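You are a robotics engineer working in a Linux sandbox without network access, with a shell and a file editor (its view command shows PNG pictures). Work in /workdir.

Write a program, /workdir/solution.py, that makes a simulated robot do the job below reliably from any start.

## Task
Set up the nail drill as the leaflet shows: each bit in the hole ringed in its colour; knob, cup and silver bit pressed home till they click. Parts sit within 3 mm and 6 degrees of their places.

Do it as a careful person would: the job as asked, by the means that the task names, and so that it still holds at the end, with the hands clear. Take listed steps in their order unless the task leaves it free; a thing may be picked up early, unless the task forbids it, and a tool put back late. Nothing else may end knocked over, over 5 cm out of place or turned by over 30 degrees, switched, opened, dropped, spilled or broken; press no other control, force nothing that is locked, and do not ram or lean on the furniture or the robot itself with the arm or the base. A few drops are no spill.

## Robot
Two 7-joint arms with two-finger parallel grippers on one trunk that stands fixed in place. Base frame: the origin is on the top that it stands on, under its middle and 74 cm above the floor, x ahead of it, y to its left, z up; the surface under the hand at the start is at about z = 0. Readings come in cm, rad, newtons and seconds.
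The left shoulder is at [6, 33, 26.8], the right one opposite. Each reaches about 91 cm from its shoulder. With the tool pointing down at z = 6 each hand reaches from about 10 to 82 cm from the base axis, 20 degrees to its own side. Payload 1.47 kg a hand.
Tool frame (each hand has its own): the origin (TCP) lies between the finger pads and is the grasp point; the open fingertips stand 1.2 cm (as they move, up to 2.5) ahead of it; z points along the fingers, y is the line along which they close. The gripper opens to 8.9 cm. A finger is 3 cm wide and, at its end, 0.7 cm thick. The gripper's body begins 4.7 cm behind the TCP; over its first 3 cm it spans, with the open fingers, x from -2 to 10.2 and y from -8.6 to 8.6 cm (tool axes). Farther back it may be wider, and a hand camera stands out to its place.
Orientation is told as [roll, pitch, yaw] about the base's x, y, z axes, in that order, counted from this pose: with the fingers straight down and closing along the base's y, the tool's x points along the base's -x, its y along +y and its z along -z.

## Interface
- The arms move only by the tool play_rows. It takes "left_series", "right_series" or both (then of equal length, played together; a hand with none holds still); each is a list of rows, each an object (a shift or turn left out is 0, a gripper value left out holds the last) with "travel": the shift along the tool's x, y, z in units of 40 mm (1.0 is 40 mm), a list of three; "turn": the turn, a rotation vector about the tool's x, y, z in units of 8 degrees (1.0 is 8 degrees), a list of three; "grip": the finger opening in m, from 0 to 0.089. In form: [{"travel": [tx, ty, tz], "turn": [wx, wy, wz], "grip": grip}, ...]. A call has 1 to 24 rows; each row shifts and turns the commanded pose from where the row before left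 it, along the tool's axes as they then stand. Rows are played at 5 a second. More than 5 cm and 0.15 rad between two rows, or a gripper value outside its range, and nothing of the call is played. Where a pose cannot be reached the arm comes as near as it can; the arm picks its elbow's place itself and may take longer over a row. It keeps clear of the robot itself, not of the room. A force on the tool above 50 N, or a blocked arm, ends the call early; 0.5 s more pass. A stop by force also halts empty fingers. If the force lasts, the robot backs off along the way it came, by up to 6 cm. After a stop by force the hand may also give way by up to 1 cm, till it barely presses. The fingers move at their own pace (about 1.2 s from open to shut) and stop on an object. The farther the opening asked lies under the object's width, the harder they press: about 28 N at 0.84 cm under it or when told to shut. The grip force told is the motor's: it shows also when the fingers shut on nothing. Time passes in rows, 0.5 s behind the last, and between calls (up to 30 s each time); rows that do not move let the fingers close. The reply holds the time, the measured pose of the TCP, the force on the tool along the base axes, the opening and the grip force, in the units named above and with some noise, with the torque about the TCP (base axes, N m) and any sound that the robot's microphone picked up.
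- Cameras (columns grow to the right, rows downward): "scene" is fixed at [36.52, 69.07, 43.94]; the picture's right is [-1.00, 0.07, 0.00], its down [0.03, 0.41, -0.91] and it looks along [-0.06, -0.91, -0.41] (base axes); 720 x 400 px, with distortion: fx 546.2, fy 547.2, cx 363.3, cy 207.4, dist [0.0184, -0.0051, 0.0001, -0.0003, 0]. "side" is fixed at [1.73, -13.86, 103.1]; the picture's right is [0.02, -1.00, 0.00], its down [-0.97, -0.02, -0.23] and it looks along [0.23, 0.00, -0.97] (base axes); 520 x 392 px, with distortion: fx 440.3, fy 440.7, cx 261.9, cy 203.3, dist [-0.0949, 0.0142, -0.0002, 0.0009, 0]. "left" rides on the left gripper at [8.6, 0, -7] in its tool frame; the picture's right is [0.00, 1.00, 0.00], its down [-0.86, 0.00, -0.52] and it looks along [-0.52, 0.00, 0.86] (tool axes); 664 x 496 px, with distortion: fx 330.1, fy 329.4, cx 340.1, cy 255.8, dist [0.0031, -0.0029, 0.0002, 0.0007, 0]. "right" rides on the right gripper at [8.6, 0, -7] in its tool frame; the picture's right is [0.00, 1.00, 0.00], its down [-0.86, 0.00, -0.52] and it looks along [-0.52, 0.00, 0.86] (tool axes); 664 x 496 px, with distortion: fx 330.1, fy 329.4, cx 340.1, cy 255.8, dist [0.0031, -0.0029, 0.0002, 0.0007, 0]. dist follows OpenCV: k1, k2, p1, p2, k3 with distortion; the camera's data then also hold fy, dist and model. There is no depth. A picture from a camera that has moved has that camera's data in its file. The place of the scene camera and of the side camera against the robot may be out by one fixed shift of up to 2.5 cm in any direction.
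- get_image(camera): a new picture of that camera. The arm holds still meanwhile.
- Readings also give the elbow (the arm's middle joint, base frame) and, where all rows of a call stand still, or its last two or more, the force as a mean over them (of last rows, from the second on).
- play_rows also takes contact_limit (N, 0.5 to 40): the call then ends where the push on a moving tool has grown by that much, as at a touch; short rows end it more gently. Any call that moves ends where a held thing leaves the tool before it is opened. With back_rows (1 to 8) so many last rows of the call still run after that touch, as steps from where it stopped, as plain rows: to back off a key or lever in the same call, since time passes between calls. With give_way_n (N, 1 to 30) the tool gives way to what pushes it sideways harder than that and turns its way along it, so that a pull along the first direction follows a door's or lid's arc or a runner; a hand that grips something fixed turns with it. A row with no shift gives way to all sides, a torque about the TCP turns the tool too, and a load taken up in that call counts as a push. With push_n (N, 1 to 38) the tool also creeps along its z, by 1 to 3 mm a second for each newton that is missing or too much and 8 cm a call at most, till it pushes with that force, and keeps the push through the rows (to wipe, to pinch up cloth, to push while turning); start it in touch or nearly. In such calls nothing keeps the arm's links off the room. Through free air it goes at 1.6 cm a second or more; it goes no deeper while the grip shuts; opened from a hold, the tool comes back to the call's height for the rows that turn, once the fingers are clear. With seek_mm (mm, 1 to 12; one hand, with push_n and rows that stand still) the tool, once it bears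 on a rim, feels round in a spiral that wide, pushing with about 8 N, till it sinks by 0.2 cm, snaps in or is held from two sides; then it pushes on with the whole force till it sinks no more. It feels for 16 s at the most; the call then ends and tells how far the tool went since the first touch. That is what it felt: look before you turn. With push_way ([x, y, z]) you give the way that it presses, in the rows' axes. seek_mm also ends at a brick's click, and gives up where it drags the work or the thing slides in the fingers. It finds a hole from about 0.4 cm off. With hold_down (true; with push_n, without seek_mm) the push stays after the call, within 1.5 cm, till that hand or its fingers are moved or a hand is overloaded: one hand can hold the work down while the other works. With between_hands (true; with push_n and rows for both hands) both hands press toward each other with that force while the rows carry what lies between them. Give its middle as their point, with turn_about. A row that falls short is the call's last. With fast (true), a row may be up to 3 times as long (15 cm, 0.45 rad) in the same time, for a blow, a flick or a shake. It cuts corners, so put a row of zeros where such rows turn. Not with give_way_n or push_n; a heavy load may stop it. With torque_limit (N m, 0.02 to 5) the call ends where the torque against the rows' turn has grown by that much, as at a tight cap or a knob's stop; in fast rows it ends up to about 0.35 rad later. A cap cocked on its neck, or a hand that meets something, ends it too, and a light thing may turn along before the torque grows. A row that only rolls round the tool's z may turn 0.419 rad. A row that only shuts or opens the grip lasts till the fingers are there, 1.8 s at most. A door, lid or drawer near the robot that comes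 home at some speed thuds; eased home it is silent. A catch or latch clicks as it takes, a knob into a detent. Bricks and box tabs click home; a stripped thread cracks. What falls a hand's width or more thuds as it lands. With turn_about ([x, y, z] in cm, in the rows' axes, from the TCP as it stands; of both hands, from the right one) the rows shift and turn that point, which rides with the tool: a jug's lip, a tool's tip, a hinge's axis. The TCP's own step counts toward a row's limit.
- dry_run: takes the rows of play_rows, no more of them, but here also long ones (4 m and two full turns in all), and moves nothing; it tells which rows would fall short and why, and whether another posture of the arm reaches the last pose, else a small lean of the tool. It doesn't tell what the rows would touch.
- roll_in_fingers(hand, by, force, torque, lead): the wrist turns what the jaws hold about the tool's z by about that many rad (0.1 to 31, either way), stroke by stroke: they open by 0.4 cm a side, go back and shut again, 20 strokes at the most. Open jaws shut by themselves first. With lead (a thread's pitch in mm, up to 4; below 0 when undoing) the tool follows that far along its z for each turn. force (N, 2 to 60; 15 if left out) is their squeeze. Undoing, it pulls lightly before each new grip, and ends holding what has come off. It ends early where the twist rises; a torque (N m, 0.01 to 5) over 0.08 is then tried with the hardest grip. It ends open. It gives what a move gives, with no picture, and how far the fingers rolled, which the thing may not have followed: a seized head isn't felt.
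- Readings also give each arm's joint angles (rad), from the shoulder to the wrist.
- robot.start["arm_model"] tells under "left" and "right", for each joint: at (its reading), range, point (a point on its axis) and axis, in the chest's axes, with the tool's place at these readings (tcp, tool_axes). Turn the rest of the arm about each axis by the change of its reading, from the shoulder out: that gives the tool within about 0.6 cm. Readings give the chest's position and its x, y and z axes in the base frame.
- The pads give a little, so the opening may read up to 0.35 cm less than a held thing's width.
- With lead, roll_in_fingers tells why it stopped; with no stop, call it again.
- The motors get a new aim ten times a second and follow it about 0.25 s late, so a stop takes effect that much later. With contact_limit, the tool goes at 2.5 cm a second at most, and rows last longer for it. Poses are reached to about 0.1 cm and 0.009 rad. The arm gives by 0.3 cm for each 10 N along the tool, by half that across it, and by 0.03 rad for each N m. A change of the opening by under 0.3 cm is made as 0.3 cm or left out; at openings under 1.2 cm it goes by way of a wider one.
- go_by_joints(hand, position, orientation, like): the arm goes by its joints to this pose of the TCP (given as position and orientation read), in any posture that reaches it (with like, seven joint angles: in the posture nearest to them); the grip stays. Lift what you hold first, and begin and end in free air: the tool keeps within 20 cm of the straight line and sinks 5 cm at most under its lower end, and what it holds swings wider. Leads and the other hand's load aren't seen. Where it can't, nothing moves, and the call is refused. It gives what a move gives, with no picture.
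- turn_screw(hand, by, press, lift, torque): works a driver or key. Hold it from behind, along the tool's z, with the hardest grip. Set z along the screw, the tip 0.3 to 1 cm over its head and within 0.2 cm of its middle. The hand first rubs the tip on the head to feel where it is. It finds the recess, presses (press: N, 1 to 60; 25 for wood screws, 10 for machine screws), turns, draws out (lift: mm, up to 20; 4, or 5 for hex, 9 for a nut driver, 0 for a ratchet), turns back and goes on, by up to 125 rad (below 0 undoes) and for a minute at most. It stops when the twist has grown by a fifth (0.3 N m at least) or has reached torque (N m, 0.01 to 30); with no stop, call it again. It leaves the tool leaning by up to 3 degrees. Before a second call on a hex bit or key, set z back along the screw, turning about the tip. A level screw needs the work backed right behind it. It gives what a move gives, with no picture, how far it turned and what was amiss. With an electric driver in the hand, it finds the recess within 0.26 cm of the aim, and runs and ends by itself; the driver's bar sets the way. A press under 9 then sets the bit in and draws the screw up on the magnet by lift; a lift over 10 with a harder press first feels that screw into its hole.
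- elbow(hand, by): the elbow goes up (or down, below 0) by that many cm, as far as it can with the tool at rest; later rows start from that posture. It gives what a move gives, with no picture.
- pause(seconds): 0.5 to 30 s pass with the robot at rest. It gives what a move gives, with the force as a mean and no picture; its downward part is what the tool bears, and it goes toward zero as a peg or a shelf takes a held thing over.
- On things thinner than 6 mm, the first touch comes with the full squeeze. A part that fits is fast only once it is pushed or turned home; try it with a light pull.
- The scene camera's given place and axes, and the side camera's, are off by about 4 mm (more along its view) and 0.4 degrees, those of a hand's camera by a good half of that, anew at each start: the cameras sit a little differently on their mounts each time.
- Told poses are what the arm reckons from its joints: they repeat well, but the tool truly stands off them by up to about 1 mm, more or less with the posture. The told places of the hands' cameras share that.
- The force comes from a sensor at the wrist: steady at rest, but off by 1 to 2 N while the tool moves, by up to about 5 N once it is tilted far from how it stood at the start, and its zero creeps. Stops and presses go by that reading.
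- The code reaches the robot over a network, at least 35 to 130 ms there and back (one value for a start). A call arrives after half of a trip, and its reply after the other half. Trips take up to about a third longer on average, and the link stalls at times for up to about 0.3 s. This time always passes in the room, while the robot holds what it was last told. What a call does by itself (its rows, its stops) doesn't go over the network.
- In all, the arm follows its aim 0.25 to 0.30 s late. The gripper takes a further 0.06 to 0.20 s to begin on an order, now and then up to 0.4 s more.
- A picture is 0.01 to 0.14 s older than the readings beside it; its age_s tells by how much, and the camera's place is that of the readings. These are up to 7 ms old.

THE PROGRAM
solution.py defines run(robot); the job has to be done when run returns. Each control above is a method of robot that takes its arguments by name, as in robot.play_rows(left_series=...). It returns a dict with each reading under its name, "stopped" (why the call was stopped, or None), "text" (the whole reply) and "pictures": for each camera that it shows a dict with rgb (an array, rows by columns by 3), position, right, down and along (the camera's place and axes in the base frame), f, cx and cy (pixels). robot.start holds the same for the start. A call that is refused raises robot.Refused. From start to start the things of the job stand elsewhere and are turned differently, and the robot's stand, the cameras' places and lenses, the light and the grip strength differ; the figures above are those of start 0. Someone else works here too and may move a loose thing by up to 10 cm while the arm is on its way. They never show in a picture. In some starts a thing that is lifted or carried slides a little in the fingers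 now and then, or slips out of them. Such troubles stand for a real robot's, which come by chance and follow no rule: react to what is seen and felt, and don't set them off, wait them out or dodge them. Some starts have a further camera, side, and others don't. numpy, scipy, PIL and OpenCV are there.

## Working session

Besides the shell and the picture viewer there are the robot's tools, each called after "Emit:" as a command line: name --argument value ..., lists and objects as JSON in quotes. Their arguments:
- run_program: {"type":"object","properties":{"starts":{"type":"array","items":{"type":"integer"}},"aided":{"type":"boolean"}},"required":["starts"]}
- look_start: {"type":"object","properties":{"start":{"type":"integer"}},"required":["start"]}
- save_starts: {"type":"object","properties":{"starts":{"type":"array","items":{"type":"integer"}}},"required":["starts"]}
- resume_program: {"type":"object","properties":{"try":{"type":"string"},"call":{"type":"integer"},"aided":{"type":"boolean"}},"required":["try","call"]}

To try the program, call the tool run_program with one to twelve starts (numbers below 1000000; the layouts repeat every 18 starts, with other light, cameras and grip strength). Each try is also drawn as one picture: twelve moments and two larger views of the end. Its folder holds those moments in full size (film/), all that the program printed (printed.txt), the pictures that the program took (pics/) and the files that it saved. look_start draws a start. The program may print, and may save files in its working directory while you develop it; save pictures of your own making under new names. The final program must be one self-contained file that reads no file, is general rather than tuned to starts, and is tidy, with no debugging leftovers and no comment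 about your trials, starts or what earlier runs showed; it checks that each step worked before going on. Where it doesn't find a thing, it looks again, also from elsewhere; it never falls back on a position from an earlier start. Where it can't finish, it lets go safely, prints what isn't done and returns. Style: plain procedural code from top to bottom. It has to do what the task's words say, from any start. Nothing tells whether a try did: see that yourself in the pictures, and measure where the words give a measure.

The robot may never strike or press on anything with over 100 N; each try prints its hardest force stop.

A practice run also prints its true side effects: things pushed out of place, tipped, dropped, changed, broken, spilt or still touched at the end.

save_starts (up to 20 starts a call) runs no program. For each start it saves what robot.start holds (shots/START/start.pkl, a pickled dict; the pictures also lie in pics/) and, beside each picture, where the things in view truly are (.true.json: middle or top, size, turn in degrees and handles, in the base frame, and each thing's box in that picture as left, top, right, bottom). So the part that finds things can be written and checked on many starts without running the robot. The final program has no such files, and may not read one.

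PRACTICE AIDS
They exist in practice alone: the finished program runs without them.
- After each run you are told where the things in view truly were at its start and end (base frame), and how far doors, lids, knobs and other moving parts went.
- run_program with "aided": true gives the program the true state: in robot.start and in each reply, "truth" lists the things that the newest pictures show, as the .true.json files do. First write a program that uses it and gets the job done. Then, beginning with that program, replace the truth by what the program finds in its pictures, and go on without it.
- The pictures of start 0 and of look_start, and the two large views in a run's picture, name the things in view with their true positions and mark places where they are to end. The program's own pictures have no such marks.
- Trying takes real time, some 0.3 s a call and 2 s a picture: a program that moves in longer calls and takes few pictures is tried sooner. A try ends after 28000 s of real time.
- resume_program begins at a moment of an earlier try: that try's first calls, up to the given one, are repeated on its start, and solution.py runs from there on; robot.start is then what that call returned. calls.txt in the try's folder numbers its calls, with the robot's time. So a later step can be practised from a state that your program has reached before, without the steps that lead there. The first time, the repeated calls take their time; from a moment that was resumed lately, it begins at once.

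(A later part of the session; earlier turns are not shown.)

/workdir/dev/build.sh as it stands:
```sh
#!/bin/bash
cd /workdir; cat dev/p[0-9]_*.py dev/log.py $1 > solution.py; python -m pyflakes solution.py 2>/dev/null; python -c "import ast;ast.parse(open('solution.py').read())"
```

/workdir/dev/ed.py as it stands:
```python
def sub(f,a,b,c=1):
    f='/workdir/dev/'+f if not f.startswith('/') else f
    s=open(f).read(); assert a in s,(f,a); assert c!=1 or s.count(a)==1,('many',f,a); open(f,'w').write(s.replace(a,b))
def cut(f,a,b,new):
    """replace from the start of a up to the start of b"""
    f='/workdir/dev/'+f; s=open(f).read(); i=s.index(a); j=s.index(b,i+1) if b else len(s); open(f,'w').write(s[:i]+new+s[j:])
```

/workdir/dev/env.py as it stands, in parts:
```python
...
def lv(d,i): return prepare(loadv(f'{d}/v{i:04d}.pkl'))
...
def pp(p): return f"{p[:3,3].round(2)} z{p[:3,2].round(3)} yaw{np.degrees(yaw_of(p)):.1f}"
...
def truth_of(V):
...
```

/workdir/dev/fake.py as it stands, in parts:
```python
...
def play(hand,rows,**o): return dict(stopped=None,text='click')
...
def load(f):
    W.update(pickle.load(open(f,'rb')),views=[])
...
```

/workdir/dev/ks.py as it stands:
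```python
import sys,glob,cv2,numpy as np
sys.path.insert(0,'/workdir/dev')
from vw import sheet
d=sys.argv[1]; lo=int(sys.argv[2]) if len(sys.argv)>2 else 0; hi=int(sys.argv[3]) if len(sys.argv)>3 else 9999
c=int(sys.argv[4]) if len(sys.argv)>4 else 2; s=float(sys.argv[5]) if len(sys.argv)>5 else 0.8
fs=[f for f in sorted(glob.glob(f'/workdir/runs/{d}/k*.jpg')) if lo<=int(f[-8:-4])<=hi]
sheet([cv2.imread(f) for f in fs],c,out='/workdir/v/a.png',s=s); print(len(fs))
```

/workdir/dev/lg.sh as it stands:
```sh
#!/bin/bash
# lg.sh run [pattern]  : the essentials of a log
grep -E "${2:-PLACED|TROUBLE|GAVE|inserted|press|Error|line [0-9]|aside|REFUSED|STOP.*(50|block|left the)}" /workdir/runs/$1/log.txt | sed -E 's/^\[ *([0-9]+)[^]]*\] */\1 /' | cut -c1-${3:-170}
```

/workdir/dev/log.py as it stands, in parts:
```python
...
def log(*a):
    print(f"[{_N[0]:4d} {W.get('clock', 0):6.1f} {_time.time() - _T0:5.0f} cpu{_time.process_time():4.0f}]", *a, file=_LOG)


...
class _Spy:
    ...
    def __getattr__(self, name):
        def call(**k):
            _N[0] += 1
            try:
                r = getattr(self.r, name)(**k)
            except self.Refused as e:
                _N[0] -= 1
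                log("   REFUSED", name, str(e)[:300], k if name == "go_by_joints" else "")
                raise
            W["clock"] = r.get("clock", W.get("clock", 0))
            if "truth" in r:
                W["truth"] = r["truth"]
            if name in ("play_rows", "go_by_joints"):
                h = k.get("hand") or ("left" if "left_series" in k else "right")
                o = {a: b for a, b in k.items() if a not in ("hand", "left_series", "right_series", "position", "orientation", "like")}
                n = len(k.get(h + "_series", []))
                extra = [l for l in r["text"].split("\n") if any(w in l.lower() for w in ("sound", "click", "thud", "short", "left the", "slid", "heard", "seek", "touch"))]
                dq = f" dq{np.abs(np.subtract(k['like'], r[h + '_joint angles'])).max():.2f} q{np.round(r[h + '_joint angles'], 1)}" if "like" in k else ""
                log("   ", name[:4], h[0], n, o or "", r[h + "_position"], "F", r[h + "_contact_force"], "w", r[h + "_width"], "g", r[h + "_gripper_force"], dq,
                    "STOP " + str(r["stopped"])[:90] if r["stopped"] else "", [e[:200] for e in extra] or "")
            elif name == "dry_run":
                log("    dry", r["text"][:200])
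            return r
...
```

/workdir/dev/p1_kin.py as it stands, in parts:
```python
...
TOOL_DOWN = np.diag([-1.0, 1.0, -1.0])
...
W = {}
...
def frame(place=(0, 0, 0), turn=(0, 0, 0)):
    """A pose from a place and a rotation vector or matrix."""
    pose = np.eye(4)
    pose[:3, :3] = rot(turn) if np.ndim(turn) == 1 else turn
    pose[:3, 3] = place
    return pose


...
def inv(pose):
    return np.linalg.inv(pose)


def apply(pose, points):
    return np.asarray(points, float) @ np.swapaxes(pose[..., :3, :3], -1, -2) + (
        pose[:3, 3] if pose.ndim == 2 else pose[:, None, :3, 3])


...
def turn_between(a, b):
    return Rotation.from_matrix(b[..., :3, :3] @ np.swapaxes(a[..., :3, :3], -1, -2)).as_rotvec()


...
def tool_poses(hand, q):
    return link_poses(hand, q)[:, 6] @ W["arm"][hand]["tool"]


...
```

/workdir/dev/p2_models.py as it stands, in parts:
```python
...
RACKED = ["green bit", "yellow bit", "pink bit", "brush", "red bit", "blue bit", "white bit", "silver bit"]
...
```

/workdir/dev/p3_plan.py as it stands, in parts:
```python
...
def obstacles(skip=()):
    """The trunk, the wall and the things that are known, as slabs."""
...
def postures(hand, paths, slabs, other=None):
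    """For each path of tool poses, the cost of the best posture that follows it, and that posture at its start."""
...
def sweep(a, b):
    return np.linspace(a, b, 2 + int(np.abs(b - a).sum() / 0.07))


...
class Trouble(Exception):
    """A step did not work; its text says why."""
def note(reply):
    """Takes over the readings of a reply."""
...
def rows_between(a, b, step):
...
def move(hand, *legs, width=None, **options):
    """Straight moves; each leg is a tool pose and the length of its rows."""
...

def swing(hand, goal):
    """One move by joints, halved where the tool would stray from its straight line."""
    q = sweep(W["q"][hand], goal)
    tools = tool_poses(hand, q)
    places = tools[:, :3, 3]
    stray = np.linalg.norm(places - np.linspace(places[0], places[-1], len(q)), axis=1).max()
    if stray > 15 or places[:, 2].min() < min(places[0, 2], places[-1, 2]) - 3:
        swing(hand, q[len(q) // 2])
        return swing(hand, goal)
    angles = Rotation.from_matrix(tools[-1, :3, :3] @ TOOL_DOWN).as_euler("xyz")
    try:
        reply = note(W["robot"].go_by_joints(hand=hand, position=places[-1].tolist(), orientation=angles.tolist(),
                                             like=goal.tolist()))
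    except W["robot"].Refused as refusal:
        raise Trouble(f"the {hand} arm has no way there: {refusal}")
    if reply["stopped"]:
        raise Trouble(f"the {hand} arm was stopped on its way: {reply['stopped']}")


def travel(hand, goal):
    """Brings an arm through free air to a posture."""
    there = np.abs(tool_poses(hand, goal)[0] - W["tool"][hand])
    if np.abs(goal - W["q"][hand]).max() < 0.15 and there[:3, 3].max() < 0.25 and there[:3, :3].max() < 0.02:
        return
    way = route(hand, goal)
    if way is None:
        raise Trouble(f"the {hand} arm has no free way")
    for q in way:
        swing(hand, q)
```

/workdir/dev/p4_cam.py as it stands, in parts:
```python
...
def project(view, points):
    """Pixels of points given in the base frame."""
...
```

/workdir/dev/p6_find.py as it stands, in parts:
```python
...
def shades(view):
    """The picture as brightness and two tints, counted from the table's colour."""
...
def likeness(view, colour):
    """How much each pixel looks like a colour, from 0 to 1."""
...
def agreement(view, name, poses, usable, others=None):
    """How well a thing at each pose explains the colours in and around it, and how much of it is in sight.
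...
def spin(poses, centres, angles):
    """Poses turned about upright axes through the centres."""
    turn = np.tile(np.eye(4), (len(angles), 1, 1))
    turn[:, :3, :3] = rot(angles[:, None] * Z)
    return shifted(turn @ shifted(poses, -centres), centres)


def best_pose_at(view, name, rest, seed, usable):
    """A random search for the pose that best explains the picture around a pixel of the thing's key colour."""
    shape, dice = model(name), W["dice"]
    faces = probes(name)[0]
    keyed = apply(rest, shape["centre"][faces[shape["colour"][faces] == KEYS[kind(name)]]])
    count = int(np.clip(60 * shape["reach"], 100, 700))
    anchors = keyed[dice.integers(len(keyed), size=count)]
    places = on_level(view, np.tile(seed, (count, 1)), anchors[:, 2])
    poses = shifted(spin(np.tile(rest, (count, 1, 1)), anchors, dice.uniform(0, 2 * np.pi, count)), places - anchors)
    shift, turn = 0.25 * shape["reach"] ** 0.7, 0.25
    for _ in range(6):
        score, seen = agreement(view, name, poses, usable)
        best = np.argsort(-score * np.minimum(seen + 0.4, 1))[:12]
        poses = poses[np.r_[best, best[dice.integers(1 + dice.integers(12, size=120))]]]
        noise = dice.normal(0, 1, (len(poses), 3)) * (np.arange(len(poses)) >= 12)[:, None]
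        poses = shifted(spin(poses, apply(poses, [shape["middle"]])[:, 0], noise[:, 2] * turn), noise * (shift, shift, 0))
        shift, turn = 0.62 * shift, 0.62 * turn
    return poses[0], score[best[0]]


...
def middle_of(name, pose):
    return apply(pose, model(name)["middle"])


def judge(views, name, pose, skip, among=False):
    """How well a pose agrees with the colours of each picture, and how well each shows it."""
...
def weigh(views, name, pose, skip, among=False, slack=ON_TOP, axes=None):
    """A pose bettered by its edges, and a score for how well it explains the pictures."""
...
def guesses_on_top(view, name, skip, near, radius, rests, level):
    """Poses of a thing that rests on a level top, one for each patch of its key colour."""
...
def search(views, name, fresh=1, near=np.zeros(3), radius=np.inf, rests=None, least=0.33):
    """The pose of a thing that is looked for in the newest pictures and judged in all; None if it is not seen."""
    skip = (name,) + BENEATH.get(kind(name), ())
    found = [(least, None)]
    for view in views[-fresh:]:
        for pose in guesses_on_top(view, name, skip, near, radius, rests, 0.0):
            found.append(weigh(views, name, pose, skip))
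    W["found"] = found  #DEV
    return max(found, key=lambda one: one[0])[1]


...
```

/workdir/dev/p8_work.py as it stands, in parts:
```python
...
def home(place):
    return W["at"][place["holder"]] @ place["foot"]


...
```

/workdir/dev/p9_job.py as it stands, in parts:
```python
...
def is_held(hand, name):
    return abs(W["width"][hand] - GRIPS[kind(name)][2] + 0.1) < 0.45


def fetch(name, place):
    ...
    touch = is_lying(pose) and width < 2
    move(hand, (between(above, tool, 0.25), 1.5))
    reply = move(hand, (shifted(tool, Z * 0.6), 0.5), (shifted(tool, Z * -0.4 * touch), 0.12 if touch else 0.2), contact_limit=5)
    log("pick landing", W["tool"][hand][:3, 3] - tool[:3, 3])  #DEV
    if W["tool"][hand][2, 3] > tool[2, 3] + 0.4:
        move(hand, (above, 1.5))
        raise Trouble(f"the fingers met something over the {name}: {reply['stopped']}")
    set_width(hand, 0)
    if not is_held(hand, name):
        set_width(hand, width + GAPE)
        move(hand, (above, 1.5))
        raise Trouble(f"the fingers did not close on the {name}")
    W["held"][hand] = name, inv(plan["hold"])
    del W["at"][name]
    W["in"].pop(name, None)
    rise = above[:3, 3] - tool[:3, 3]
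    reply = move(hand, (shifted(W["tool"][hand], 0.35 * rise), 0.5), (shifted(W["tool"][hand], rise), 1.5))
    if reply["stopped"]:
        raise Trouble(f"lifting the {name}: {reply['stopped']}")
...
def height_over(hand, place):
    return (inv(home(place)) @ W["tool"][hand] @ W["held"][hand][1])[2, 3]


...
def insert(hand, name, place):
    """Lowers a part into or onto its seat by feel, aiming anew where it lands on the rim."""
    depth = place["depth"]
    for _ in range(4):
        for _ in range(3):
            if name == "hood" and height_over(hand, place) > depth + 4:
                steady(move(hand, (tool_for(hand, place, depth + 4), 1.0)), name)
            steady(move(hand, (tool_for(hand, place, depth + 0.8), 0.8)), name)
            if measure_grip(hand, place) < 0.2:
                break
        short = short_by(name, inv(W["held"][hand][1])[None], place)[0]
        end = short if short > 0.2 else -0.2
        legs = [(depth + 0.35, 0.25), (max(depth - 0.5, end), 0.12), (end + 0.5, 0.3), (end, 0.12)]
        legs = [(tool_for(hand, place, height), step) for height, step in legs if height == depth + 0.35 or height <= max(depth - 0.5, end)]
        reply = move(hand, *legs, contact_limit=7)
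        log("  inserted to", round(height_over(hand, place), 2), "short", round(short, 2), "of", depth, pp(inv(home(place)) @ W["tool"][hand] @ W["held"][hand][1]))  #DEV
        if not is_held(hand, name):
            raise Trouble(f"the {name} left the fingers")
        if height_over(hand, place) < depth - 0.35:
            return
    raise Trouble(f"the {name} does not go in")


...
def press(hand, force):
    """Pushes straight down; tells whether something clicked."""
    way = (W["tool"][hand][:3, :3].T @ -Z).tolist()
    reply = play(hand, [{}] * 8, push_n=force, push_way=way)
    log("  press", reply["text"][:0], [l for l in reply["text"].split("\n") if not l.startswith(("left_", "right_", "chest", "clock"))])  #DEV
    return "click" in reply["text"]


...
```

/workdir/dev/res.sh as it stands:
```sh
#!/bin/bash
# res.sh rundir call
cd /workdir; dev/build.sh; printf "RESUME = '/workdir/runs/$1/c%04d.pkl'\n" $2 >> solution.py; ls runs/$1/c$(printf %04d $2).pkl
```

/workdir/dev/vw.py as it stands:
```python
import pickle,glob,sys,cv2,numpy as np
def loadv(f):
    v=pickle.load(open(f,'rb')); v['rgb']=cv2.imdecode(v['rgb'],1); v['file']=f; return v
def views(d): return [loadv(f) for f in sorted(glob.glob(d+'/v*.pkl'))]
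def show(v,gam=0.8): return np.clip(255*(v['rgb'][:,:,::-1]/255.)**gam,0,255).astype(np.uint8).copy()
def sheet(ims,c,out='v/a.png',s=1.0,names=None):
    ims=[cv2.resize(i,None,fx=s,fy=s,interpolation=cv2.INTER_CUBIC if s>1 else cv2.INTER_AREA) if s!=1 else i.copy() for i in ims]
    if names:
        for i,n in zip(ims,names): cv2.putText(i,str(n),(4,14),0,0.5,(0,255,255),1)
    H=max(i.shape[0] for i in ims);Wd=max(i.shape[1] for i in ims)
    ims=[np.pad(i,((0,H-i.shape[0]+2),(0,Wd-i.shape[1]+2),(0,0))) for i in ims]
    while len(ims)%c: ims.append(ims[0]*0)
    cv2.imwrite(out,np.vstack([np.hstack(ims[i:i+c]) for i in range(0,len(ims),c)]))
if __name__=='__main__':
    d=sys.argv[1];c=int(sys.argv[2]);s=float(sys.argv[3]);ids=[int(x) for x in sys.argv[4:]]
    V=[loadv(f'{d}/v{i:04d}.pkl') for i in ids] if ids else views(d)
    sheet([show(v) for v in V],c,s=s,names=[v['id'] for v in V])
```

```bash
cd /workdir && grep REFUSED runs/011_start0/log.txt | sed -E 's/.*like/like/' | uniq; sed -n '/plan block/,/PLACED/p' runs/011_start0/log.txt | grep -E "part vs|inserted|contact_limit" | cut -c25-170; python dev/vw.py runs/011_start0 3 0.66 65 76 81; cp v/a.png v/b.png; python dev/ks.py 011_start0 0 60 2 0.7; python - <<'E'
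import cv2,numpy as np
a=cv2.imread('/workdir/v/a.png');b=cv2.imread('/workdir/v/b.png');w=max(a.shape[1],b.shape[1])
cv2.imwrite('/workdir/v/a.png',np.vstack([np.pad(i,((0,0),(0,w-i.shape[1]),(0,0))) for i in (b,a[:565])]))
E
```

```text
like': [0.8716419914899467, -0.034582915521587876, -0.012182519878135734, 2.4379186046078773, 0.34909776451064145, -0.1850385020235925, -1.120912019001803]}
like': [-0.16710256410256413, -0.44062393162393165, 0.0274957264957265, 2.350179487179487, 0.9818290598290598, 0.4055384615384616, -1.6966837606837606]}
31]     play r 9 {'contact_limit': 5} [19.09, 13.58, 3.57] F [0.0, -0.4, 0.2] w 6.61 g 0.1   
36]   part vs seat [0.11 0.08 5.17] z[-0.  0.  1.] yaw0.1
37]   part vs seat [-0.01 -0.02  1.44] z[-0.01 -0.    1.  ] yaw0.2
37]     play r 13 {'contact_limit': 7} [32.5, -11.19, 8.4] F [0.0, 0.0, 0.8] w 4.99 g 27.6  STOP stopped in row 9 (right hand): the force on the t
37]   inserted to 0.68 short 0.0 of 0.6 [-0.02 -0.01  0.68] z[-0. -0.  1.] yaw-0.5
38]   part vs seat [-0.    0.03  1.37] z[ 0.01 -0.    1.  ] yaw0.1
38]     play r 13 {'contact_limit': 7} [32.58, -11.14, 8.43] F [0.4, 0.3, -0.1] w 4.99 g 27.4  STOP stopped in row 9 (right hand): the force on th
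38]   inserted to 0.68 short 0.0 of 0.6 [-0.08  0.06  0.68] z[-0. -0.  1.] yaw0.2
39]   part vs seat [ 0.06 -0.09  1.39] z[-0. -0.  1.] yaw-0.4
39]     play r 13 {'contact_limit': 7} [32.56, -11.17, 7.8] F [-0.2, -0.2, 0.8] w 4.99 g 27.3  STOP stopped in row 13 (right hand): the force on t
39]   inserted to 0.07 short 0.0 of 0.6 [-0.02  0.04  0.07] z[-0. -0.  1.] yaw0.2
5
```

View /workdir/v/a.png

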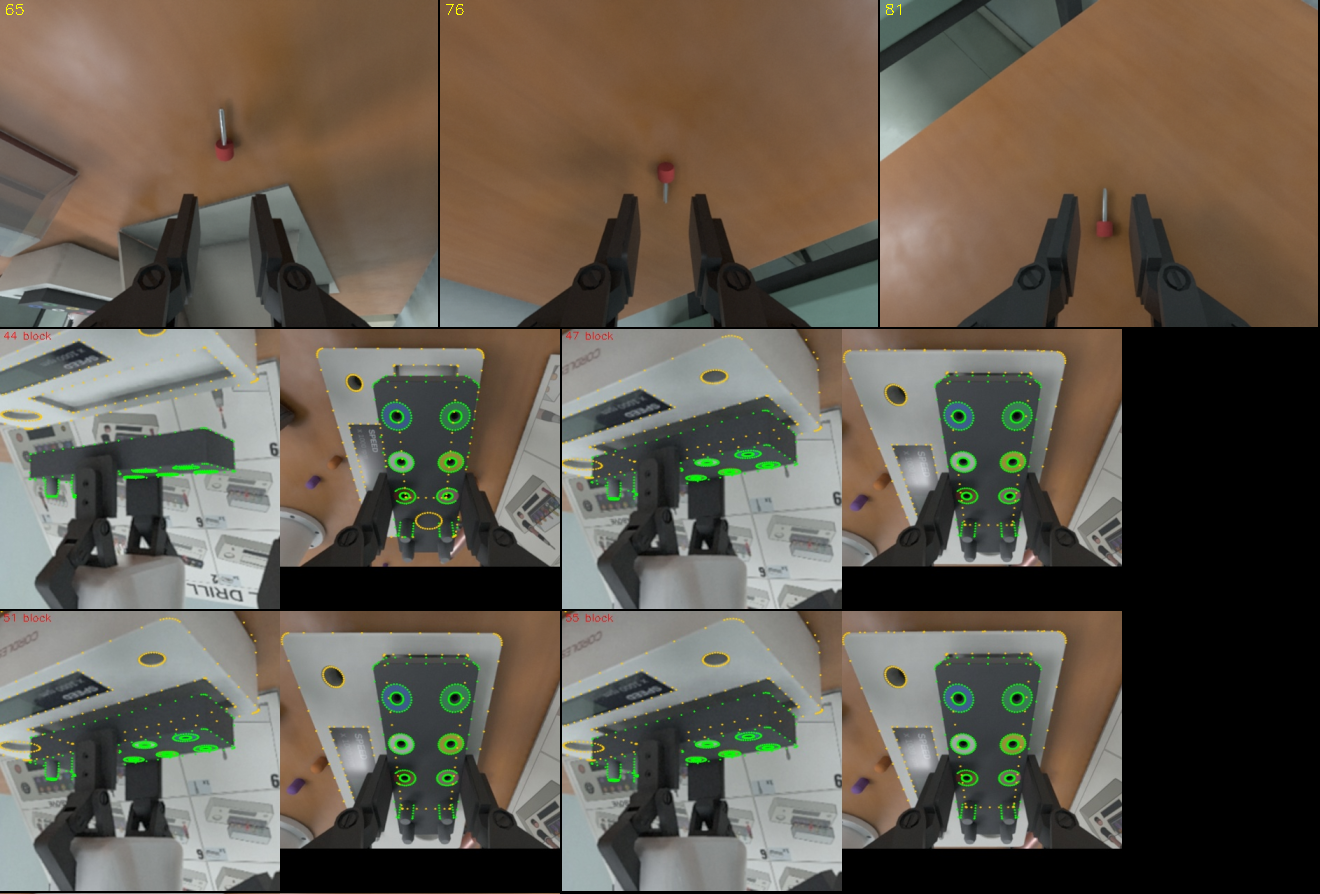

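```bash
cd /workdir && cat > dev/x1.py <<'E'


def run(robot):
    W.update(_pickle.load(open('/workdir/runs/011_start0/c0060.pkl', "rb")), robot=_Spy(robot), views=[])
    note(robot.start)
    hand = 'left'
    q0 = W['q'][hand].copy()
    g = np.array([0.8716, -0.0346, -0.0122, 2.4379, 0.3491, -0.185, -1.1209])
    def go(q):
        t = tool_poses(hand, q)[0]
        try:
            note(W['robot'].go_by_joints(hand=hand, position=t[:3, 3].tolist(), orientation=Rotation.from_matrix(t[:3, :3] @ TOOL_DOWN).as_euler("xyz").tolist(), like=q.tolist()))
            print('ok', q.round(2), np.abs(q - W['q'][hand]).max().round(2))
        except robot.Refused as e:
            print('no', q.round(2), e)
    for s in (0.8, 0.6, 0.4, 0.2, 0.4, 0.6, 0.8, 1.0):
        go(q0 + s * (g - q0))
    # accuracy
    hand = 'right'
    travel(hand, postures(hand, frame((30, -30, 20), TOOL_DOWN)[None, None], obstacles())[1][0])
    aim = W['tool'][hand].copy()
    dice = np.random.default_rng(1)
    for i in range(24):
        d = frame(dice.normal(0, 0.1, 3) + Z * (1 if i % 2 == 0 else -1), dice.normal(0, 0.004, 3))
        rows = rows_between(np.eye(4), d, 0.12 if i % 4 == 0 else 0.5) + [{}] * (3 * (i >= 12))
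        before = W['tool'][hand]
        play(hand, rows, **(dict(contact_limit=7) if i % 4 == 0 else {}))
        aim = aim @ d
        e, f = inv(aim) @ W['tool'][hand], inv(before @ d) @ W['tool'][hand]
        print(i, e[:3, 3], np.degrees(turn_between(np.eye(4), e)), '|', f[:3, 3], np.degrees(turn_between(np.eye(4), f)))
E
dev/build.sh dev/x1.py
cat > dev/t18.py <<'E'
exec(open('/workdir/dev/env.py').read())
v=lv('runs/011_start0',76);W['at']=v['at'];n='red bit'
for p in guesses_on_top(v,n,(n,),middle_of(n,W['at'][n]),2,None,0.0): print(pp(p),weigh([v],n,p,(n,))[0])
t=truth_of([v])[n];print(pp(t),judge([v],n,t,(n,)),weigh([v],n,t,(n,))[0])
u=project(v,middle_of(n,t)+t[:3,2]*1.3).astype(int);print(shades(v)[u[1],u[0]],likeness(v,'red')[u[1],u[0]],W['table colour'])
E
python dev/t18.py
```

```text
Traceback (most recent call last):
  File "/workdir/dev/t18.py", line 3, in <module>
    for p in guesses_on_top(v,n,(n,),middle_of(n,W['at'][n]),2,None,0.0): print(pp(p),weigh([v],n,p,(n,))[0])
             ~~~~~~~~~~~~~~^^^^^^^^^^^^^^^^^^^^^^^^^^^^^^^^^^^^^^^^^^^^^
  File "/workdir/dev/p6_find.py", line 219, in guesses_on_top
    strength *= (np.linalg.norm(ground[..., :2] - near[:2], axis=2) < radius + shape["reach"]) & within_reach(ground)
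                                                                                                 ~~~~~~~~~~~~^^^^^^^^
  File "/workdir/dev/p6_find.py", line 262, in within_reach
    return near & (gaps(points, W["walls"]) > -2) if "leaflet" in W["at"] else near
                   ~~~~^^^^^^^^^^^^^^^^^^^^
  File "/workdir/dev/p3_plan.py", line 27, in gaps
    x, y, z = (np.abs(flat @ slabs[:, 4 * i:4 * i + 3].T + slabs[:, 4 * i + 3]) - slabs[:, 12 + i] for i in range(3))
    ^^^^^^^
  File "/workdir/dev/p3_plan.py", line 27, in <genexpr>
    x, y, z = (np.abs(flat @ slabs[:, 4 * i:4 * i + 3].T + slabs[:, 4 * i + 3]) - slabs[:, 12 + i] for i in range(3))
                             ~~~~~^^^^^^^^^^^^^^^^^^^^
IndexError: too many indices for array: array is 1-dimensional, but 2 were indexed
```

Emit:
resume_program --try "011_start0" --call 86

```text
start 0: the program ran to its end; ended at 208 s after 33 calls; force stops 0; side effects: drill red is still touched; picture: runs/012_start0/film.png
truly, at the start (base frame, cm): bit block middle [19.1, 13.6, 1.7], turned -96.0 degrees; green bullet bit middle [36.4, 12.8, 3.0], turned 91.0 degrees; yellow barrel bit middle [36.2, 22.4, 2.8], turned 91.0 degrees; pink cone bit middle [36.5, 6.4, 2.8], turned 91.0 degrees; blue ball bit middle [6.2, -7.1, 0.4], turned 63.0 degrees; white flame bit middle [36.4, 9.6, 2.8], turned 91.0 degrees; red drum bit middle [62.1, 4.4, 0.6], turned -24.0 degrees; wire brush middle [36.5, 3.3, 3.7], turned 91.0 degrees; orange sanding sleeve middle [39.8, -20.1, 1.0], turned 155.0 degrees; orange sanding sleeve middle [19.6, -16.3, 1.0], turned 48.0 degrees; purple sanding sleeve middle [15.2, -20.1, 1.0], turned 161.0 degrees; purple sanding sleeve middle [22.6, -47.7,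 1.0], turned 38.0 degrees; clear hood middle [46.0, 12.8, 2.8], turned -81.0 degrees; drill handpiece middle [38.2, -36.1, 1.8], turned -21.0 degrees; speed knob middle [17.9, -52.0, 0.9], turned 120.0 degrees; charging cup middle [14.1, -8.6, 1.8], turned -48.0 degrees
truly, at the end (base frame, cm): bit block middle [32.5, -11.1, 6.1], turned -90.0 degrees; green bullet bit middle [36.4, 12.8, 3.0], turned 91.0 degrees; yellow barrel bit middle [36.2, 22.4, 2.8], turned 91.0 degrees; pink cone bit middle [36.5, 6.4, 2.8], turned 91.0 degrees; blue ball bit middle [6.2, -7.1, 0.4], turned 63.0 degrees; white flame bit middle [36.4, 9.6, 2.8], turned 91.0 degrees; red drum bit middle [48.0, -9.1, 24.8], turned -167.0 degrees; wire brush middle [36.5, 3.3, 3.7], turned 91.0 degrees; orange sanding sleeve middle [39.8, -20.1, 1.0], turned 155.0 degrees; orange sanding sleeve middle [19.6, -16.3, 1.0], turned 48.0 degrees; purple sanding sleeve middle [15.2, -20.1, 1.0], turned 161.0 degrees; purple sanding sleeve middle [22.6, -47.7, 1.0], turned 38.0 degrees; clear hood middle [46.0, 12.8, 2.8], turned -81.0 degrees; drill handpiece middle [38.2, -36.1, 1.8], turned -21.0 degrees; speed knob middle [17.9, -52.0, 0.9], turned 120.0 degrees; charging cup middle [14.1, -8.6, 1.8], turned -48.0 degrees
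no [ 0.78 -0.04  0.01  2.44  0.68 -0.33 -1.1 ] it found no way there; nothing moved
ok [ 0.7  -0.05  0.03  2.44  1.01 -0.47 -1.08] 0.16
ok [ 0.61 -0.06  0.05  2.44  1.34 -0.61 -1.06] 0.13
ok [ 0.52 -0.06  0.07  2.45  1.67 -0.75 -1.04] 0.08
ok [ 0.61 -0.06  0.05  2.44  1.34 -0.61 -1.06] 0.14
ok [ 0.7  -0.05  0.03  2.44  1.01 -0.47 -1.08] 0.19
ok [ 0.78 -0.04  0.01  2.44  0.68 -0.33 -1.1 ] 0.23
ok [ 0.87 -0.03 -0.01  2.44  0.35 -0.19 -1.12] 0.19
0 [-0.04 -0.01 -0.02] [ 0.18 -0.15  0.07] | [-0.04 -0.01 -0.02] [ 0.18 -0.15  0.07]
1 [-0.05  0.01 -0.07] [ 0.12 -0.16 -0.06] | [-0.01  0.01 -0.05] [-0.07 -0.01 -0.13]
2 [-0.08 -0.05 -0.05] [-0.02 -0.17  0.01] | [-0.03 -0.05  0.02] [-0.14 -0.01  0.07]
3 [-0.08 -0.02  0.02] [-0.07 -0.06 -0.22] | [0.   0.03 0.07] [-0.05  0.1  -0.23]
4 [-0.08 -0.    0.  ] [ 0.02 -0.11 -0.27] | [ 0.    0.02 -0.02] [ 0.1  -0.05 -0.05]
5 [-0.01 -0.01 -0.07] [-0.34 -0.37  0.1 ] | [ 0.07 -0.01 -0.07] [-0.36 -0.26  0.36]
6 [-0.1   0.02 -0.03] [0.16 0.14 0.25] | [-0.09  0.03  0.04] [0.49 0.51 0.15]
7 [-0.04  0.08 -0.02] [ 0.02 -0.05 -0.09] | [0.06 0.06 0.01] [-0.13 -0.18 -0.34]
8 [-0.04  0.   -0.05] [ 0.21 -0.16  0.03] | [ 0.   -0.07 -0.03] [ 0.19 -0.11  0.11]
9 [-0.02  0.03 -0.05] [0.22 0.07 0.1 ] | [0.02 0.02 0.  ] [0.   0.23 0.07]
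10 [-0.05 -0.01 -0.06] [-0.05  0.03  0.2 ] | [-0.03 -0.03 -0.01] [-0.26 -0.05  0.11]
11 [-0.06  0.07 -0.03] [-0.1  -0.37  0.27] | [-0.    0.08  0.03] [-0.06 -0.4   0.07]
12 [-0.05  0.02 -0.12] [-0.3  -0.17  0.1 ] | [ 0.01 -0.05 -0.09] [-0.2   0.19 -0.18]
13 [-0.06  0.04 -0.15] [-0.34 -0.32 -0.14] | [-0.01  0.03 -0.03] [-0.04 -0.14 -0.24]
14 [-0.07  0.02 -0.07] [-0.23 -0.42 -0.25] | [-0.01 -0.03  0.07] [ 0.11 -0.1  -0.11]
15 [-0.07  0.02 -0.13] [-0.28 -0.09  0.26] | [-0.01  0.01 -0.06] [-0.06  0.33  0.52]
16 [-0.09  0.02 -0.09] [-0.36  0.06  0.07] | [-0.02 -0.01  0.04] [-0.08  0.15 -0.2 ]
17 [-0.09  0.1  -0.09] [ 0.19 -0.14  0.01] | [-0.    0.08 -0.  ] [ 0.55 -0.2  -0.05]
18 [-0.05  0.04 -0.1 ] [ 0.15 -0.1  -0.18] | [ 0.04 -0.06 -0.01] [-0.03  0.04 -0.2 ]
19 [-0.05  0.06 -0.1 ] [0.04 0.09 0.18] | [-0.    0.02  0.  ] [-0.11  0.18  0.36]
20 [-0.16  0.02 -0.11] [-0.21  0.01 -0.11] | [-0.11 -0.04 -0.  ] [-0.25 -0.07 -0.29]
21 [-0.07  0.01 -0.09] [ 0.02  0.09 -0.23] | [ 0.09 -0.01  0.01] [ 0.23  0.08 -0.12]
22 [-0.05  0.03 -0.11] [-0.3  -0.29 -0.13] | [ 0.02  0.02 -0.01] [-0.32 -0.39  0.1 ]
23 [-0.11  0.01 -0.06] [-0.12 -0.22 -0.11] | [-0.06 -0.01  0.05] [0.18 0.07 0.01]
```

```bash
cd /workdir && sed -i "s/W\['at'\]=v\['at'\];/W['at']=v['at'];W['walls']=[wall(X,78)];/" dev/t18.py && python dev/t18.py
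```

```text
[46.67 34.3   0.6 ] z[-0.474  0.881  0.   ] yaw-151.7 0.3100220002735264
[42.1  38.06  0.17] z[ 0.941 -0.299  0.156] yaw72.4 0.2795080577747287
[47.33 39.19  0.6 ] z[-0.719 -0.695  0.   ] yaw-46.0 (array([0.642]), array([15.71])) 0.6290187793873664
[-0.179  0.658  0.449] 0.98965037 {'left': array([4.661, 4.274, 3.824], dtype=float32)}
```

```bash
cd /workdir && python - <<'E'
import sys; sys.path.insert(0,'/workdir/dev')
from ed import *
sub('p6_find.py','''    for _ in range(6):
        score, seen = agreement(view, name, poses, usable)
''','''    for count in range(7):
        if count in (3, 5) and name in RACKED:
            head = np.tile(apply(poses[0], keyed.mean(0)), (90, 1))
            poses = np.concatenate([poses, spin(np.tile(poses[0], (90, 1, 1)), head, np.arange(90) * np.pi / 45)])
        score, seen = agreement(view, name, poses, usable)
''')
sub('p6_find.py','''        shift, turn = 0.62 * shift, 0.62 * turn''','''        shift, turn = 0.65 * shift, 0.65 * turn''')
sub('p6_find.py','''    found = [(least, None)]
    for view in views[-fresh:]:
''','''    found = [(least, None)] + ([weigh(views, name, W["at"][name], skip)] if name in W["at"] else [])
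    for view in views[-fresh:]:
''')
cut('p3_plan.py','def swing(','def travel(','''def swing(hand, goal):
    """One move by joints, halved where the tool would stray from its straight line or the arm refuses it."""
    q = sweep(W["q"][hand], goal)
    tools = tool_poses(hand, q)
    places = tools[:, :3, 3]
    stray = np.linalg.norm(places - np.linspace(places[0], places[-1], len(q)), axis=1).max()
    reply = None
    if stray < 15 and places[:, 2].min() > min(places[0, 2], places[-1, 2]) - 3:
        angles = Rotation.from_matrix(tools[-1, :3, :3] @ TOOL_DOWN).as_euler("xyz")
        try:
            reply = note(W["robot"].go_by_joints(hand=hand, position=places[-1].tolist(), orientation=angles.tolist(),
                                                 like=goal.tolist()))
        except W["robot"].Refused:
            if len(q) < 16:
                reply = move(hand, *[(tool, 2) for tool in tools[1:]])
    if reply is None:
        swing(hand, q[len(q) // 2])
        swing(hand, goal)
    elif reply["stopped"]:
        raise Trouble(f"the {hand} arm was stopped on its way: {reply['stopped']}")


''')
sub('p9_job.py','''        if not is_held(hand, name):
            raise Trouble(f"the {name} left the fingers")
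''','''        if height_over(hand, place) > depth - 0.25 and is_held(hand, name):
            reply = play(hand, [{}] * 4, push_n=8, seek_mm=3, push_way=(W["tool"][hand][:3, :3].T @ -Z).tolist())
            log("  sought to", round(height_over(hand, place), 2), pp(inv(home(place)) @ W["tool"][hand] @ W["held"][hand][1]), said(reply))  #DEV
        if not is_held(hand, name):
            raise Trouble(f"the {name} left the fingers")
''')
sub('p9_job.py','''reply["text"][:0], [l for l in reply["text"].split("\\n") if not l.startswith(("left_", "right_", "chest", "clock"))])''','said(reply))')
sub('p9_job.py','''if height_over(hand, place) < depth - 0.35:
            return''','''if height_over(hand, place) < depth - 0.25:
            return''')
open('/workdir/dev/log.py','a').write('''

def said(reply):
    return [l[:400] for l in reply["text"].split("\\n") if l and not l.startswith(("left_", "right_", "chest", "clock"))]
''')
sub('log.py','''                log("   REFUSED", name, str(e)[:300], k if name == "go_by_joints" else "")''','''                log("   REFUSED", name, str(e)[:200], np.round(k.get("like", 0), 2))''')
E
python dev/t18.py; dev/res.sh 011_start0 60
```

```text
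[47.02 34.54  0.6 ] z[-0.594  0.804  0.   ] yaw-143.5 0.30525977889527983
[42.09 38.05  0.17] z[ 0.942 -0.295  0.156] yaw72.6 0.28267358826773226
[47.33 39.19  0.6 ] z[-0.719 -0.695  0.   ] yaw-46.0 (array([0.642]), array([15.71])) 0.6290187793873664
[-0.179  0.658  0.449] 0.98965037 {'left': array([4.661, 4.274, 3.824], dtype=float32)}
runs/011_start0/c0060.pkl
```

Emit:
resume_program --try "011_start0" --call 60 --aided true

```text
start 0: the program ran to its end; ended at 1653 s after 3295 calls; force stops 0; side effects: none; picture: runs/013_start0/film.png
truly, at the start (base frame, cm): bit block middle [19.1, 13.6, 1.7], turned -96.0 degrees; green bullet bit middle [36.4, 12.8, 3.0], turned 91.0 degrees; yellow barrel bit middle [36.2, 22.4, 2.8], turned 91.0 degrees; pink cone bit middle [36.5, 6.4, 2.8], turned 91.0 degrees; blue ball bit middle [6.2, -7.1, 0.4], turned 63.0 degrees; white flame bit middle [36.4, 9.6, 2.8], turned 91.0 degrees; red drum bit middle [62.1, 4.4, 0.6], turned -24.0 degrees; wire brush middle [36.5, 3.3, 3.7], turned 91.0 degrees; orange sanding sleeve middle [39.8, -20.1, 1.0], turned 155.0 degrees; orange sanding sleeve middle [19.6, -16.3, 1.0], turned 48.0 degrees; purple sanding sleeve middle [15.2, -20.1, 1.0], turned 161.0 degrees; purple sanding sleeve middle [22.6, -47.7, 1.0], turned 38.0 degrees; clear hood middle [46.0, 12.8, 2.8], turned -81.0 degrees; drill handpiece middle [38.2, -36.1, 1.8], turned -21.0 degrees; speed knob middle [17.9, -52.0, 0.9], turned 120.0 degrees; charging cup middle [14.1, -8.6, 1.8], turned -48.0 degrees
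truly, at the end (base frame, cm): bit block middle [32.5, -11.2, 6.1], turned -90.0 degrees; green bullet bit middle [36.4, 12.8, 3.0], turned 91.0 degrees; yellow barrel bit middle [36.2, 22.4, 2.8], turned 91.0 degrees; pink cone bit middle [36.5, 6.4, 2.8], turned 91.0 degrees; blue ball bit middle [30.9, -5.5, 6.8], turned 88.0 degrees; white flame bit middle [36.4, 9.6, 2.8], turned 91.0 degrees; red drum bit middle [31.0, -11.2, 6.8], turned 15.0 degrees; wire brush middle [36.5, 3.3, 3.7], turned 91.0 degrees; orange sanding sleeve middle [39.8, -20.1, 1.0], turned 155.0 degrees; orange sanding sleeve middle [19.6, -16.3, 1.0], turned 48.0 degrees; purple sanding sleeve middle [15.2, -20.1, 1.0], turned 161.0 degrees; purple sanding sleeve middle [22.6, -47.7, 1.0], turned 38.0 degrees; clear hood middle [46.0, 12.8, 2.8], turned -81.0 degrees; drill handpiece middle [38.2, -36.1, 1.8], turned -21.0 degrees; speed knob middle [17.9, -52.0, 0.9], turned 120.0 degrees; charging cup middle [14.1, -8.6, 1.8], turned -48.0 degrees
the red bit has to be taken anew
the green bit is not where it was
not found: green bit
not found: green bit
not found: green bit
the yellow bit is not where it was
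not found: yellow bit
```

```bash
cd /workdir && dev/lg.sh 013_start0 "PLACED|TROUBLE|GAVE|inserted|sought|Error|aside|review|recheck|rack " | head -30; grep -c REFUSED runs/013_start0/log.txt; tail -32 runs/013_start0/log.txt | cut -c1-200 | awk 'NR<7||NR>26'; grep -n "go_b" runs/013_start0/log.txt | awk '{print $2,$3}' | sed -n '300p;1000p'; ls runs/013_start0 | wc -l
```

```text
65 recheck red bit 0.66 [63.04  5.93  0.6 ] z[-0.46 -0.89  0.  ] yaw-27.2 -> [62.88  5.93  0.59] z[-0.4  -0.92  0.  ] yaw-23.9
69 aside red bit 3.4 [41.12 42.    3.01] z[-0.45  0.   -0.89] yaw-0.0
73 TROUBLE the red bit has to be taken anew
76 recheck red bit 0.79 [43.84 42.02  0.23] z[-0.99 -0.    0.16] yaw179.4 -> [43.84 42.12  0.23] z[-0.99 -0.01  0.16] yaw179.8
86 track block [   0.7     0.95 1555.7 ] first 0.7 moved [ 0.08 -0.02 -0.16] [-0.   0.  -0.3]
86 track red bit [  0.63   0.9  250.93] first 0.63 moved [ 0.23  0.01 -0.11] [-0.84  8.96 -0.  ]
89 track block [   0.71    0.94 1684.92] first 0.71 moved [0.   0.01 0.03] [ 0.   -0.   -0.06]
89 track red bit [  0.61   0.9  226.6 ] first 0.61 moved [ 0.01 -0.05 -0.04] [0.81 0.05 0.  ]
90 inserted to 0.03 short 0.0 of 1.5 [ 0.07 -0.07  0.03] z[-0.   -0.01  1.  ] yaw0.5
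94 track block [   0.69    0.89 1559.96] first 0.69 moved [ 0.06 -0.   -0.02] [ 0.   -0.    0.03]
94 track red bit [  0.78   0.96 199.02] first 0.78 moved [ 0.   -0.04 -0.  ] [ 1.49 -1.34 -0.  ]
94 PLACED red bit 0.78 [ 0.04 -0.   -0.  ] z[-0.02 -0.03  1.  ] yaw0.5
103 recheck blue bit 0.53 [ 4.74 -6.21  0.13] z[ 0.87 -0.47  0.13] yaw61.9 -> [ 4.6  -6.27  0.13] z[ 0.89 -0.44  0.13] yaw63.7
113 track block [   0.59    0.74 2269.14] first 0.59 moved [-0.03  0.11  0.04] [ 0.    0.   -0.11]
113 track blue bit [  0.54   0.92 296.18] first 0.54 moved [ 0.2  -0.07 -0.02] [ 1.88 -0.29  0.  ]
116 track block [   0.57    0.72 2201.03] first 0.57 moved [-0.02  0.03  0.05] [ 0.   -0.   -0.03]
116 track blue bit [  0.61   0.96 281.7 ] first 0.61 moved [0.02 0.03 0.06] [ 0.04 -0.75 -0.  ]
117 inserted to 0.41 short 0.4 of 1.5 [ 0.04 -0.07  0.41] z[-0.01  0.01  1.  ] yaw90.1
121 track block [   0.58    0.73 2130.87] first 0.58 moved [ 0.03 -0.06 -0.02] [0.   0.   0.36]
121 track blue bit [  0.73   0.95 176.69] first 0.73 moved [-0.02 -0.08 -0.01] [ 1.92 -0.96 -0.  ]
121 PLACED blue bit 0.73 [ 0.03  0.01 -0.01] z[ 0.03 -0.02  1.  ] yaw90.1
126 review rack [0.83] [6.06] [36.33 14.47 -0.  ] z[0. 0. 1.] yaw91.1 -> [36.3 14.4  0. ] z[0. 0. 1.] yaw-88.9
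126 rack green bit []
126 recheck green bit 0.84 [36.42 16.01  0.61] z[-0.05  0.04  1.  ] yaw-89.0 -> None
126 rack green bit []
126 recheck green bit 0.84 [36.42 16.01  0.61] z[-0.05  0.04  1.  ] yaw-89.0 -> None
126 TROUBLE the green bit is not where it was
188 TROUBLE not found: green bit
251 TROUBLE not found: green bit
314 TROUBLE not found: green bit
1955
  File "solution.py", line 1796, in call
    log("   REFUSED", name, str(e)[:200], np.round(k.get("like", 0), 2))
    ~~~^^^^^^^^^^^^^^^^^^^^^^^^^^^^^^^^^^^^^^^^^^^^^^^^^^^^^^^^^^^^^^^^^
  File "solution.py", line 1778, in log
    print(f"[{_N[0]:4d} {W.get('clock', 0):6.1f} {_time.time() - _T0:5.0f} cpu{_time.process_time():4.0f}]", *a, file=_LOG)
    ~~~~~^^^^^^^^^^^^^^^^^^^^^^^^^^^^^^^^^^^^^^^^^^^^^^^^^^^^^^^^^^^^^^^^^^^^^^^^^^^^^^^^^^^^^^^^^^^^^^^^^^^^^^^^^^^^^^^^^^
    max_val = np.max(abs_non_zero)
    return _wrapreduction(a, np.maximum, 'max', axis, None, out,
                          keepdims=keepdims, initial=initial, where=where)
RecursionError: maximum recursion depth exceeded

461 804.6
811 1121.3
128
```

```bash
cd /workdir && n=$(grep -n REFUSED runs/013_start0/log.txt | sed -n '3p' | cut -d: -f1); grep -n REFUSED runs/013_start0/log.txt | head -4 | cut -c1-160;  sed -n "$((n-3)),$((n+14))p" runs/013_start0/log.txt | cut -c1-190 | sed -E 's/^\[ *([0-9]+)[^]]*\] */\1 /'; grep -v "^ " runs/013_start0/log.txt | tail -12 | cut -c1-190| sed -E 's/^\[ *([0-9]+)[^]]*\] */\1 /'
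```

```text
529:[ 425  771.7  1080 cpu  92]    REFUSED go_by_joints it found no way there; nothing moved [ 1.58 -0.92  0.09  2.64 -1.19 -0.08 -0.32]
530:[ 425  771.7  1080 cpu  92]    REFUSED go_by_joints it found no way there; nothing moved [ 1.18 -0.98  0.14  2.61 -1.67 -0.77  0.27]
532:[ 426  773.0  1082 cpu  92]    REFUSED go_by_joints it found no way there; nothing moved [ 1.18 -0.98  0.14  2.61 -1.67 -0.77  0.27]
533:[ 426  773.0  1082 cpu  92]    REFUSED go_by_joints it found no way there; nothing moved [ 1.08 -0.99  0.15  2.6  -1.78 -0.93  0.41]
425 REFUSED go_by_joints it found no way there; nothing moved [ 1.58 -0.92  0.09  2.64 -1.19 -0.08 -0.32]
425 REFUSED go_by_joints it found no way there; nothing moved [ 1.18 -0.98  0.14  2.61 -1.67 -0.77  0.27]
426 go_b l 0  [-8.95, 5.58, 42.41] F [-1.5, -5.0, -3.8] w 2.55 g 0.0  dq0.01 q[ 1.  -1.   0.2  2.6 -1.9 -1.1  0.6]  
426 REFUSED go_by_joints it found no way there; nothing moved [ 1.18 -0.98  0.14  2.61 -1.67 -0.77  0.27]
426 REFUSED go_by_joints it found no way there; nothing moved [ 1.08 -0.99  0.15  2.6  -1.78 -0.93  0.41]
427 play l 9  [-8.99, 5.52, 42.46] F [-1.4, -4.6, -3.9] w 2.55 g 0.1   ["left hand out of reach, approached as far as the arm can: row 2 (row 2: the arm would mee
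427 REFUSED go_by_joints it found no way there; nothing moved [ 1.18 -0.98  0.14  2.61 -1.67 -0.77  0.27]
427 REFUSED go_by_joints it found no way there; nothing moved [ 1.08 -0.99  0.15  2.6  -1.78 -0.93  0.41]
428 play l 8  [-8.98, 5.51, 42.45] F [-1.2, -4.6, -3.8] w 2.55 g 0.1   ["left hand out of reach, approached as far as the arm can: row 1 (row 1: the arm would mee
428 REFUSED go_by_joints it found no way there; nothing moved [ 1.18 -0.98  0.14  2.61 -1.67 -0.77  0.27]
428 REFUSED go_by_joints it found no way there; nothing moved [ 1.08 -0.99  0.15  2.6  -1.78 -0.93  0.41]
429 play l 8  [-8.98, 5.51, 42.45] F [-1.2, -4.4, -4.2] w 2.55 g 0.2   ["left hand out of reach, approached as far as the arm can: row 1 (row 1: the arm would mee
429 REFUSED go_by_joints it found no way there; nothing moved [ 1.18 -0.98  0.14  2.61 -1.67 -0.77  0.27]
429 REFUSED go_by_joints it found no way there; nothing moved [ 1.08 -0.99  0.15  2.6  -1.78 -0.93  0.41]
430 play l 8  [-8.98, 5.51, 42.45] F [-1.2, -4.6, -3.8] w 2.55 g 0.1   ["left hand out of reach, approached as far as the arm can: row 1 (row 1: the arm would mee
430 REFUSED go_by_joints it found no way there; nothing moved [ 1.18 -0.98  0.14  2.61 -1.67 -0.77  0.27]
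430 REFUSED go_by_joints it found no way there; nothing moved [ 1.08 -0.99  0.15  2.6  -1.78 -0.93  0.41]
431 play l 8  [-8.98, 5.51, 42.45] F [-1.3, -4.7, -4.1] w 2.55 g 0.1   ["left hand out of reach, approached as far as the arm can: row 1 (row 1: the arm would mee
1400 REFUSED go_by_joints it found no way there; nothing moved [ 1.18 -0.98  0.14  2.61 -1.67 -0.77  0.27]
1400 REFUSED go_by_joints it found no way there; nothing moved [ 1.08 -0.99  0.15  2.6  -1.78 -0.93  0.41]
1401 play l 8  [-8.98, 5.51, 42.45] F [-1.5, -5.2, -3.9] w 2.55 g 0.0   ["left hand out of reach, approached as far as the arm can: row 1 (row 1: the arm would mee
1401 REFUSED go_by_joints it found no way there; nothing moved [ 1.18 -0.98  0.14  2.61 -1.67 -0.77  0.27]
1401 REFUSED go_by_joints it found no way there; nothing moved [1401 1653.3  2342 cpu 102] Traceback (most recent call last):
Refused: it found no way there; nothing moved

During handling of the above exception, another exception occurred:

Traceback (most recent call last):
RecursionError: maximum recursion depth exceeded
```

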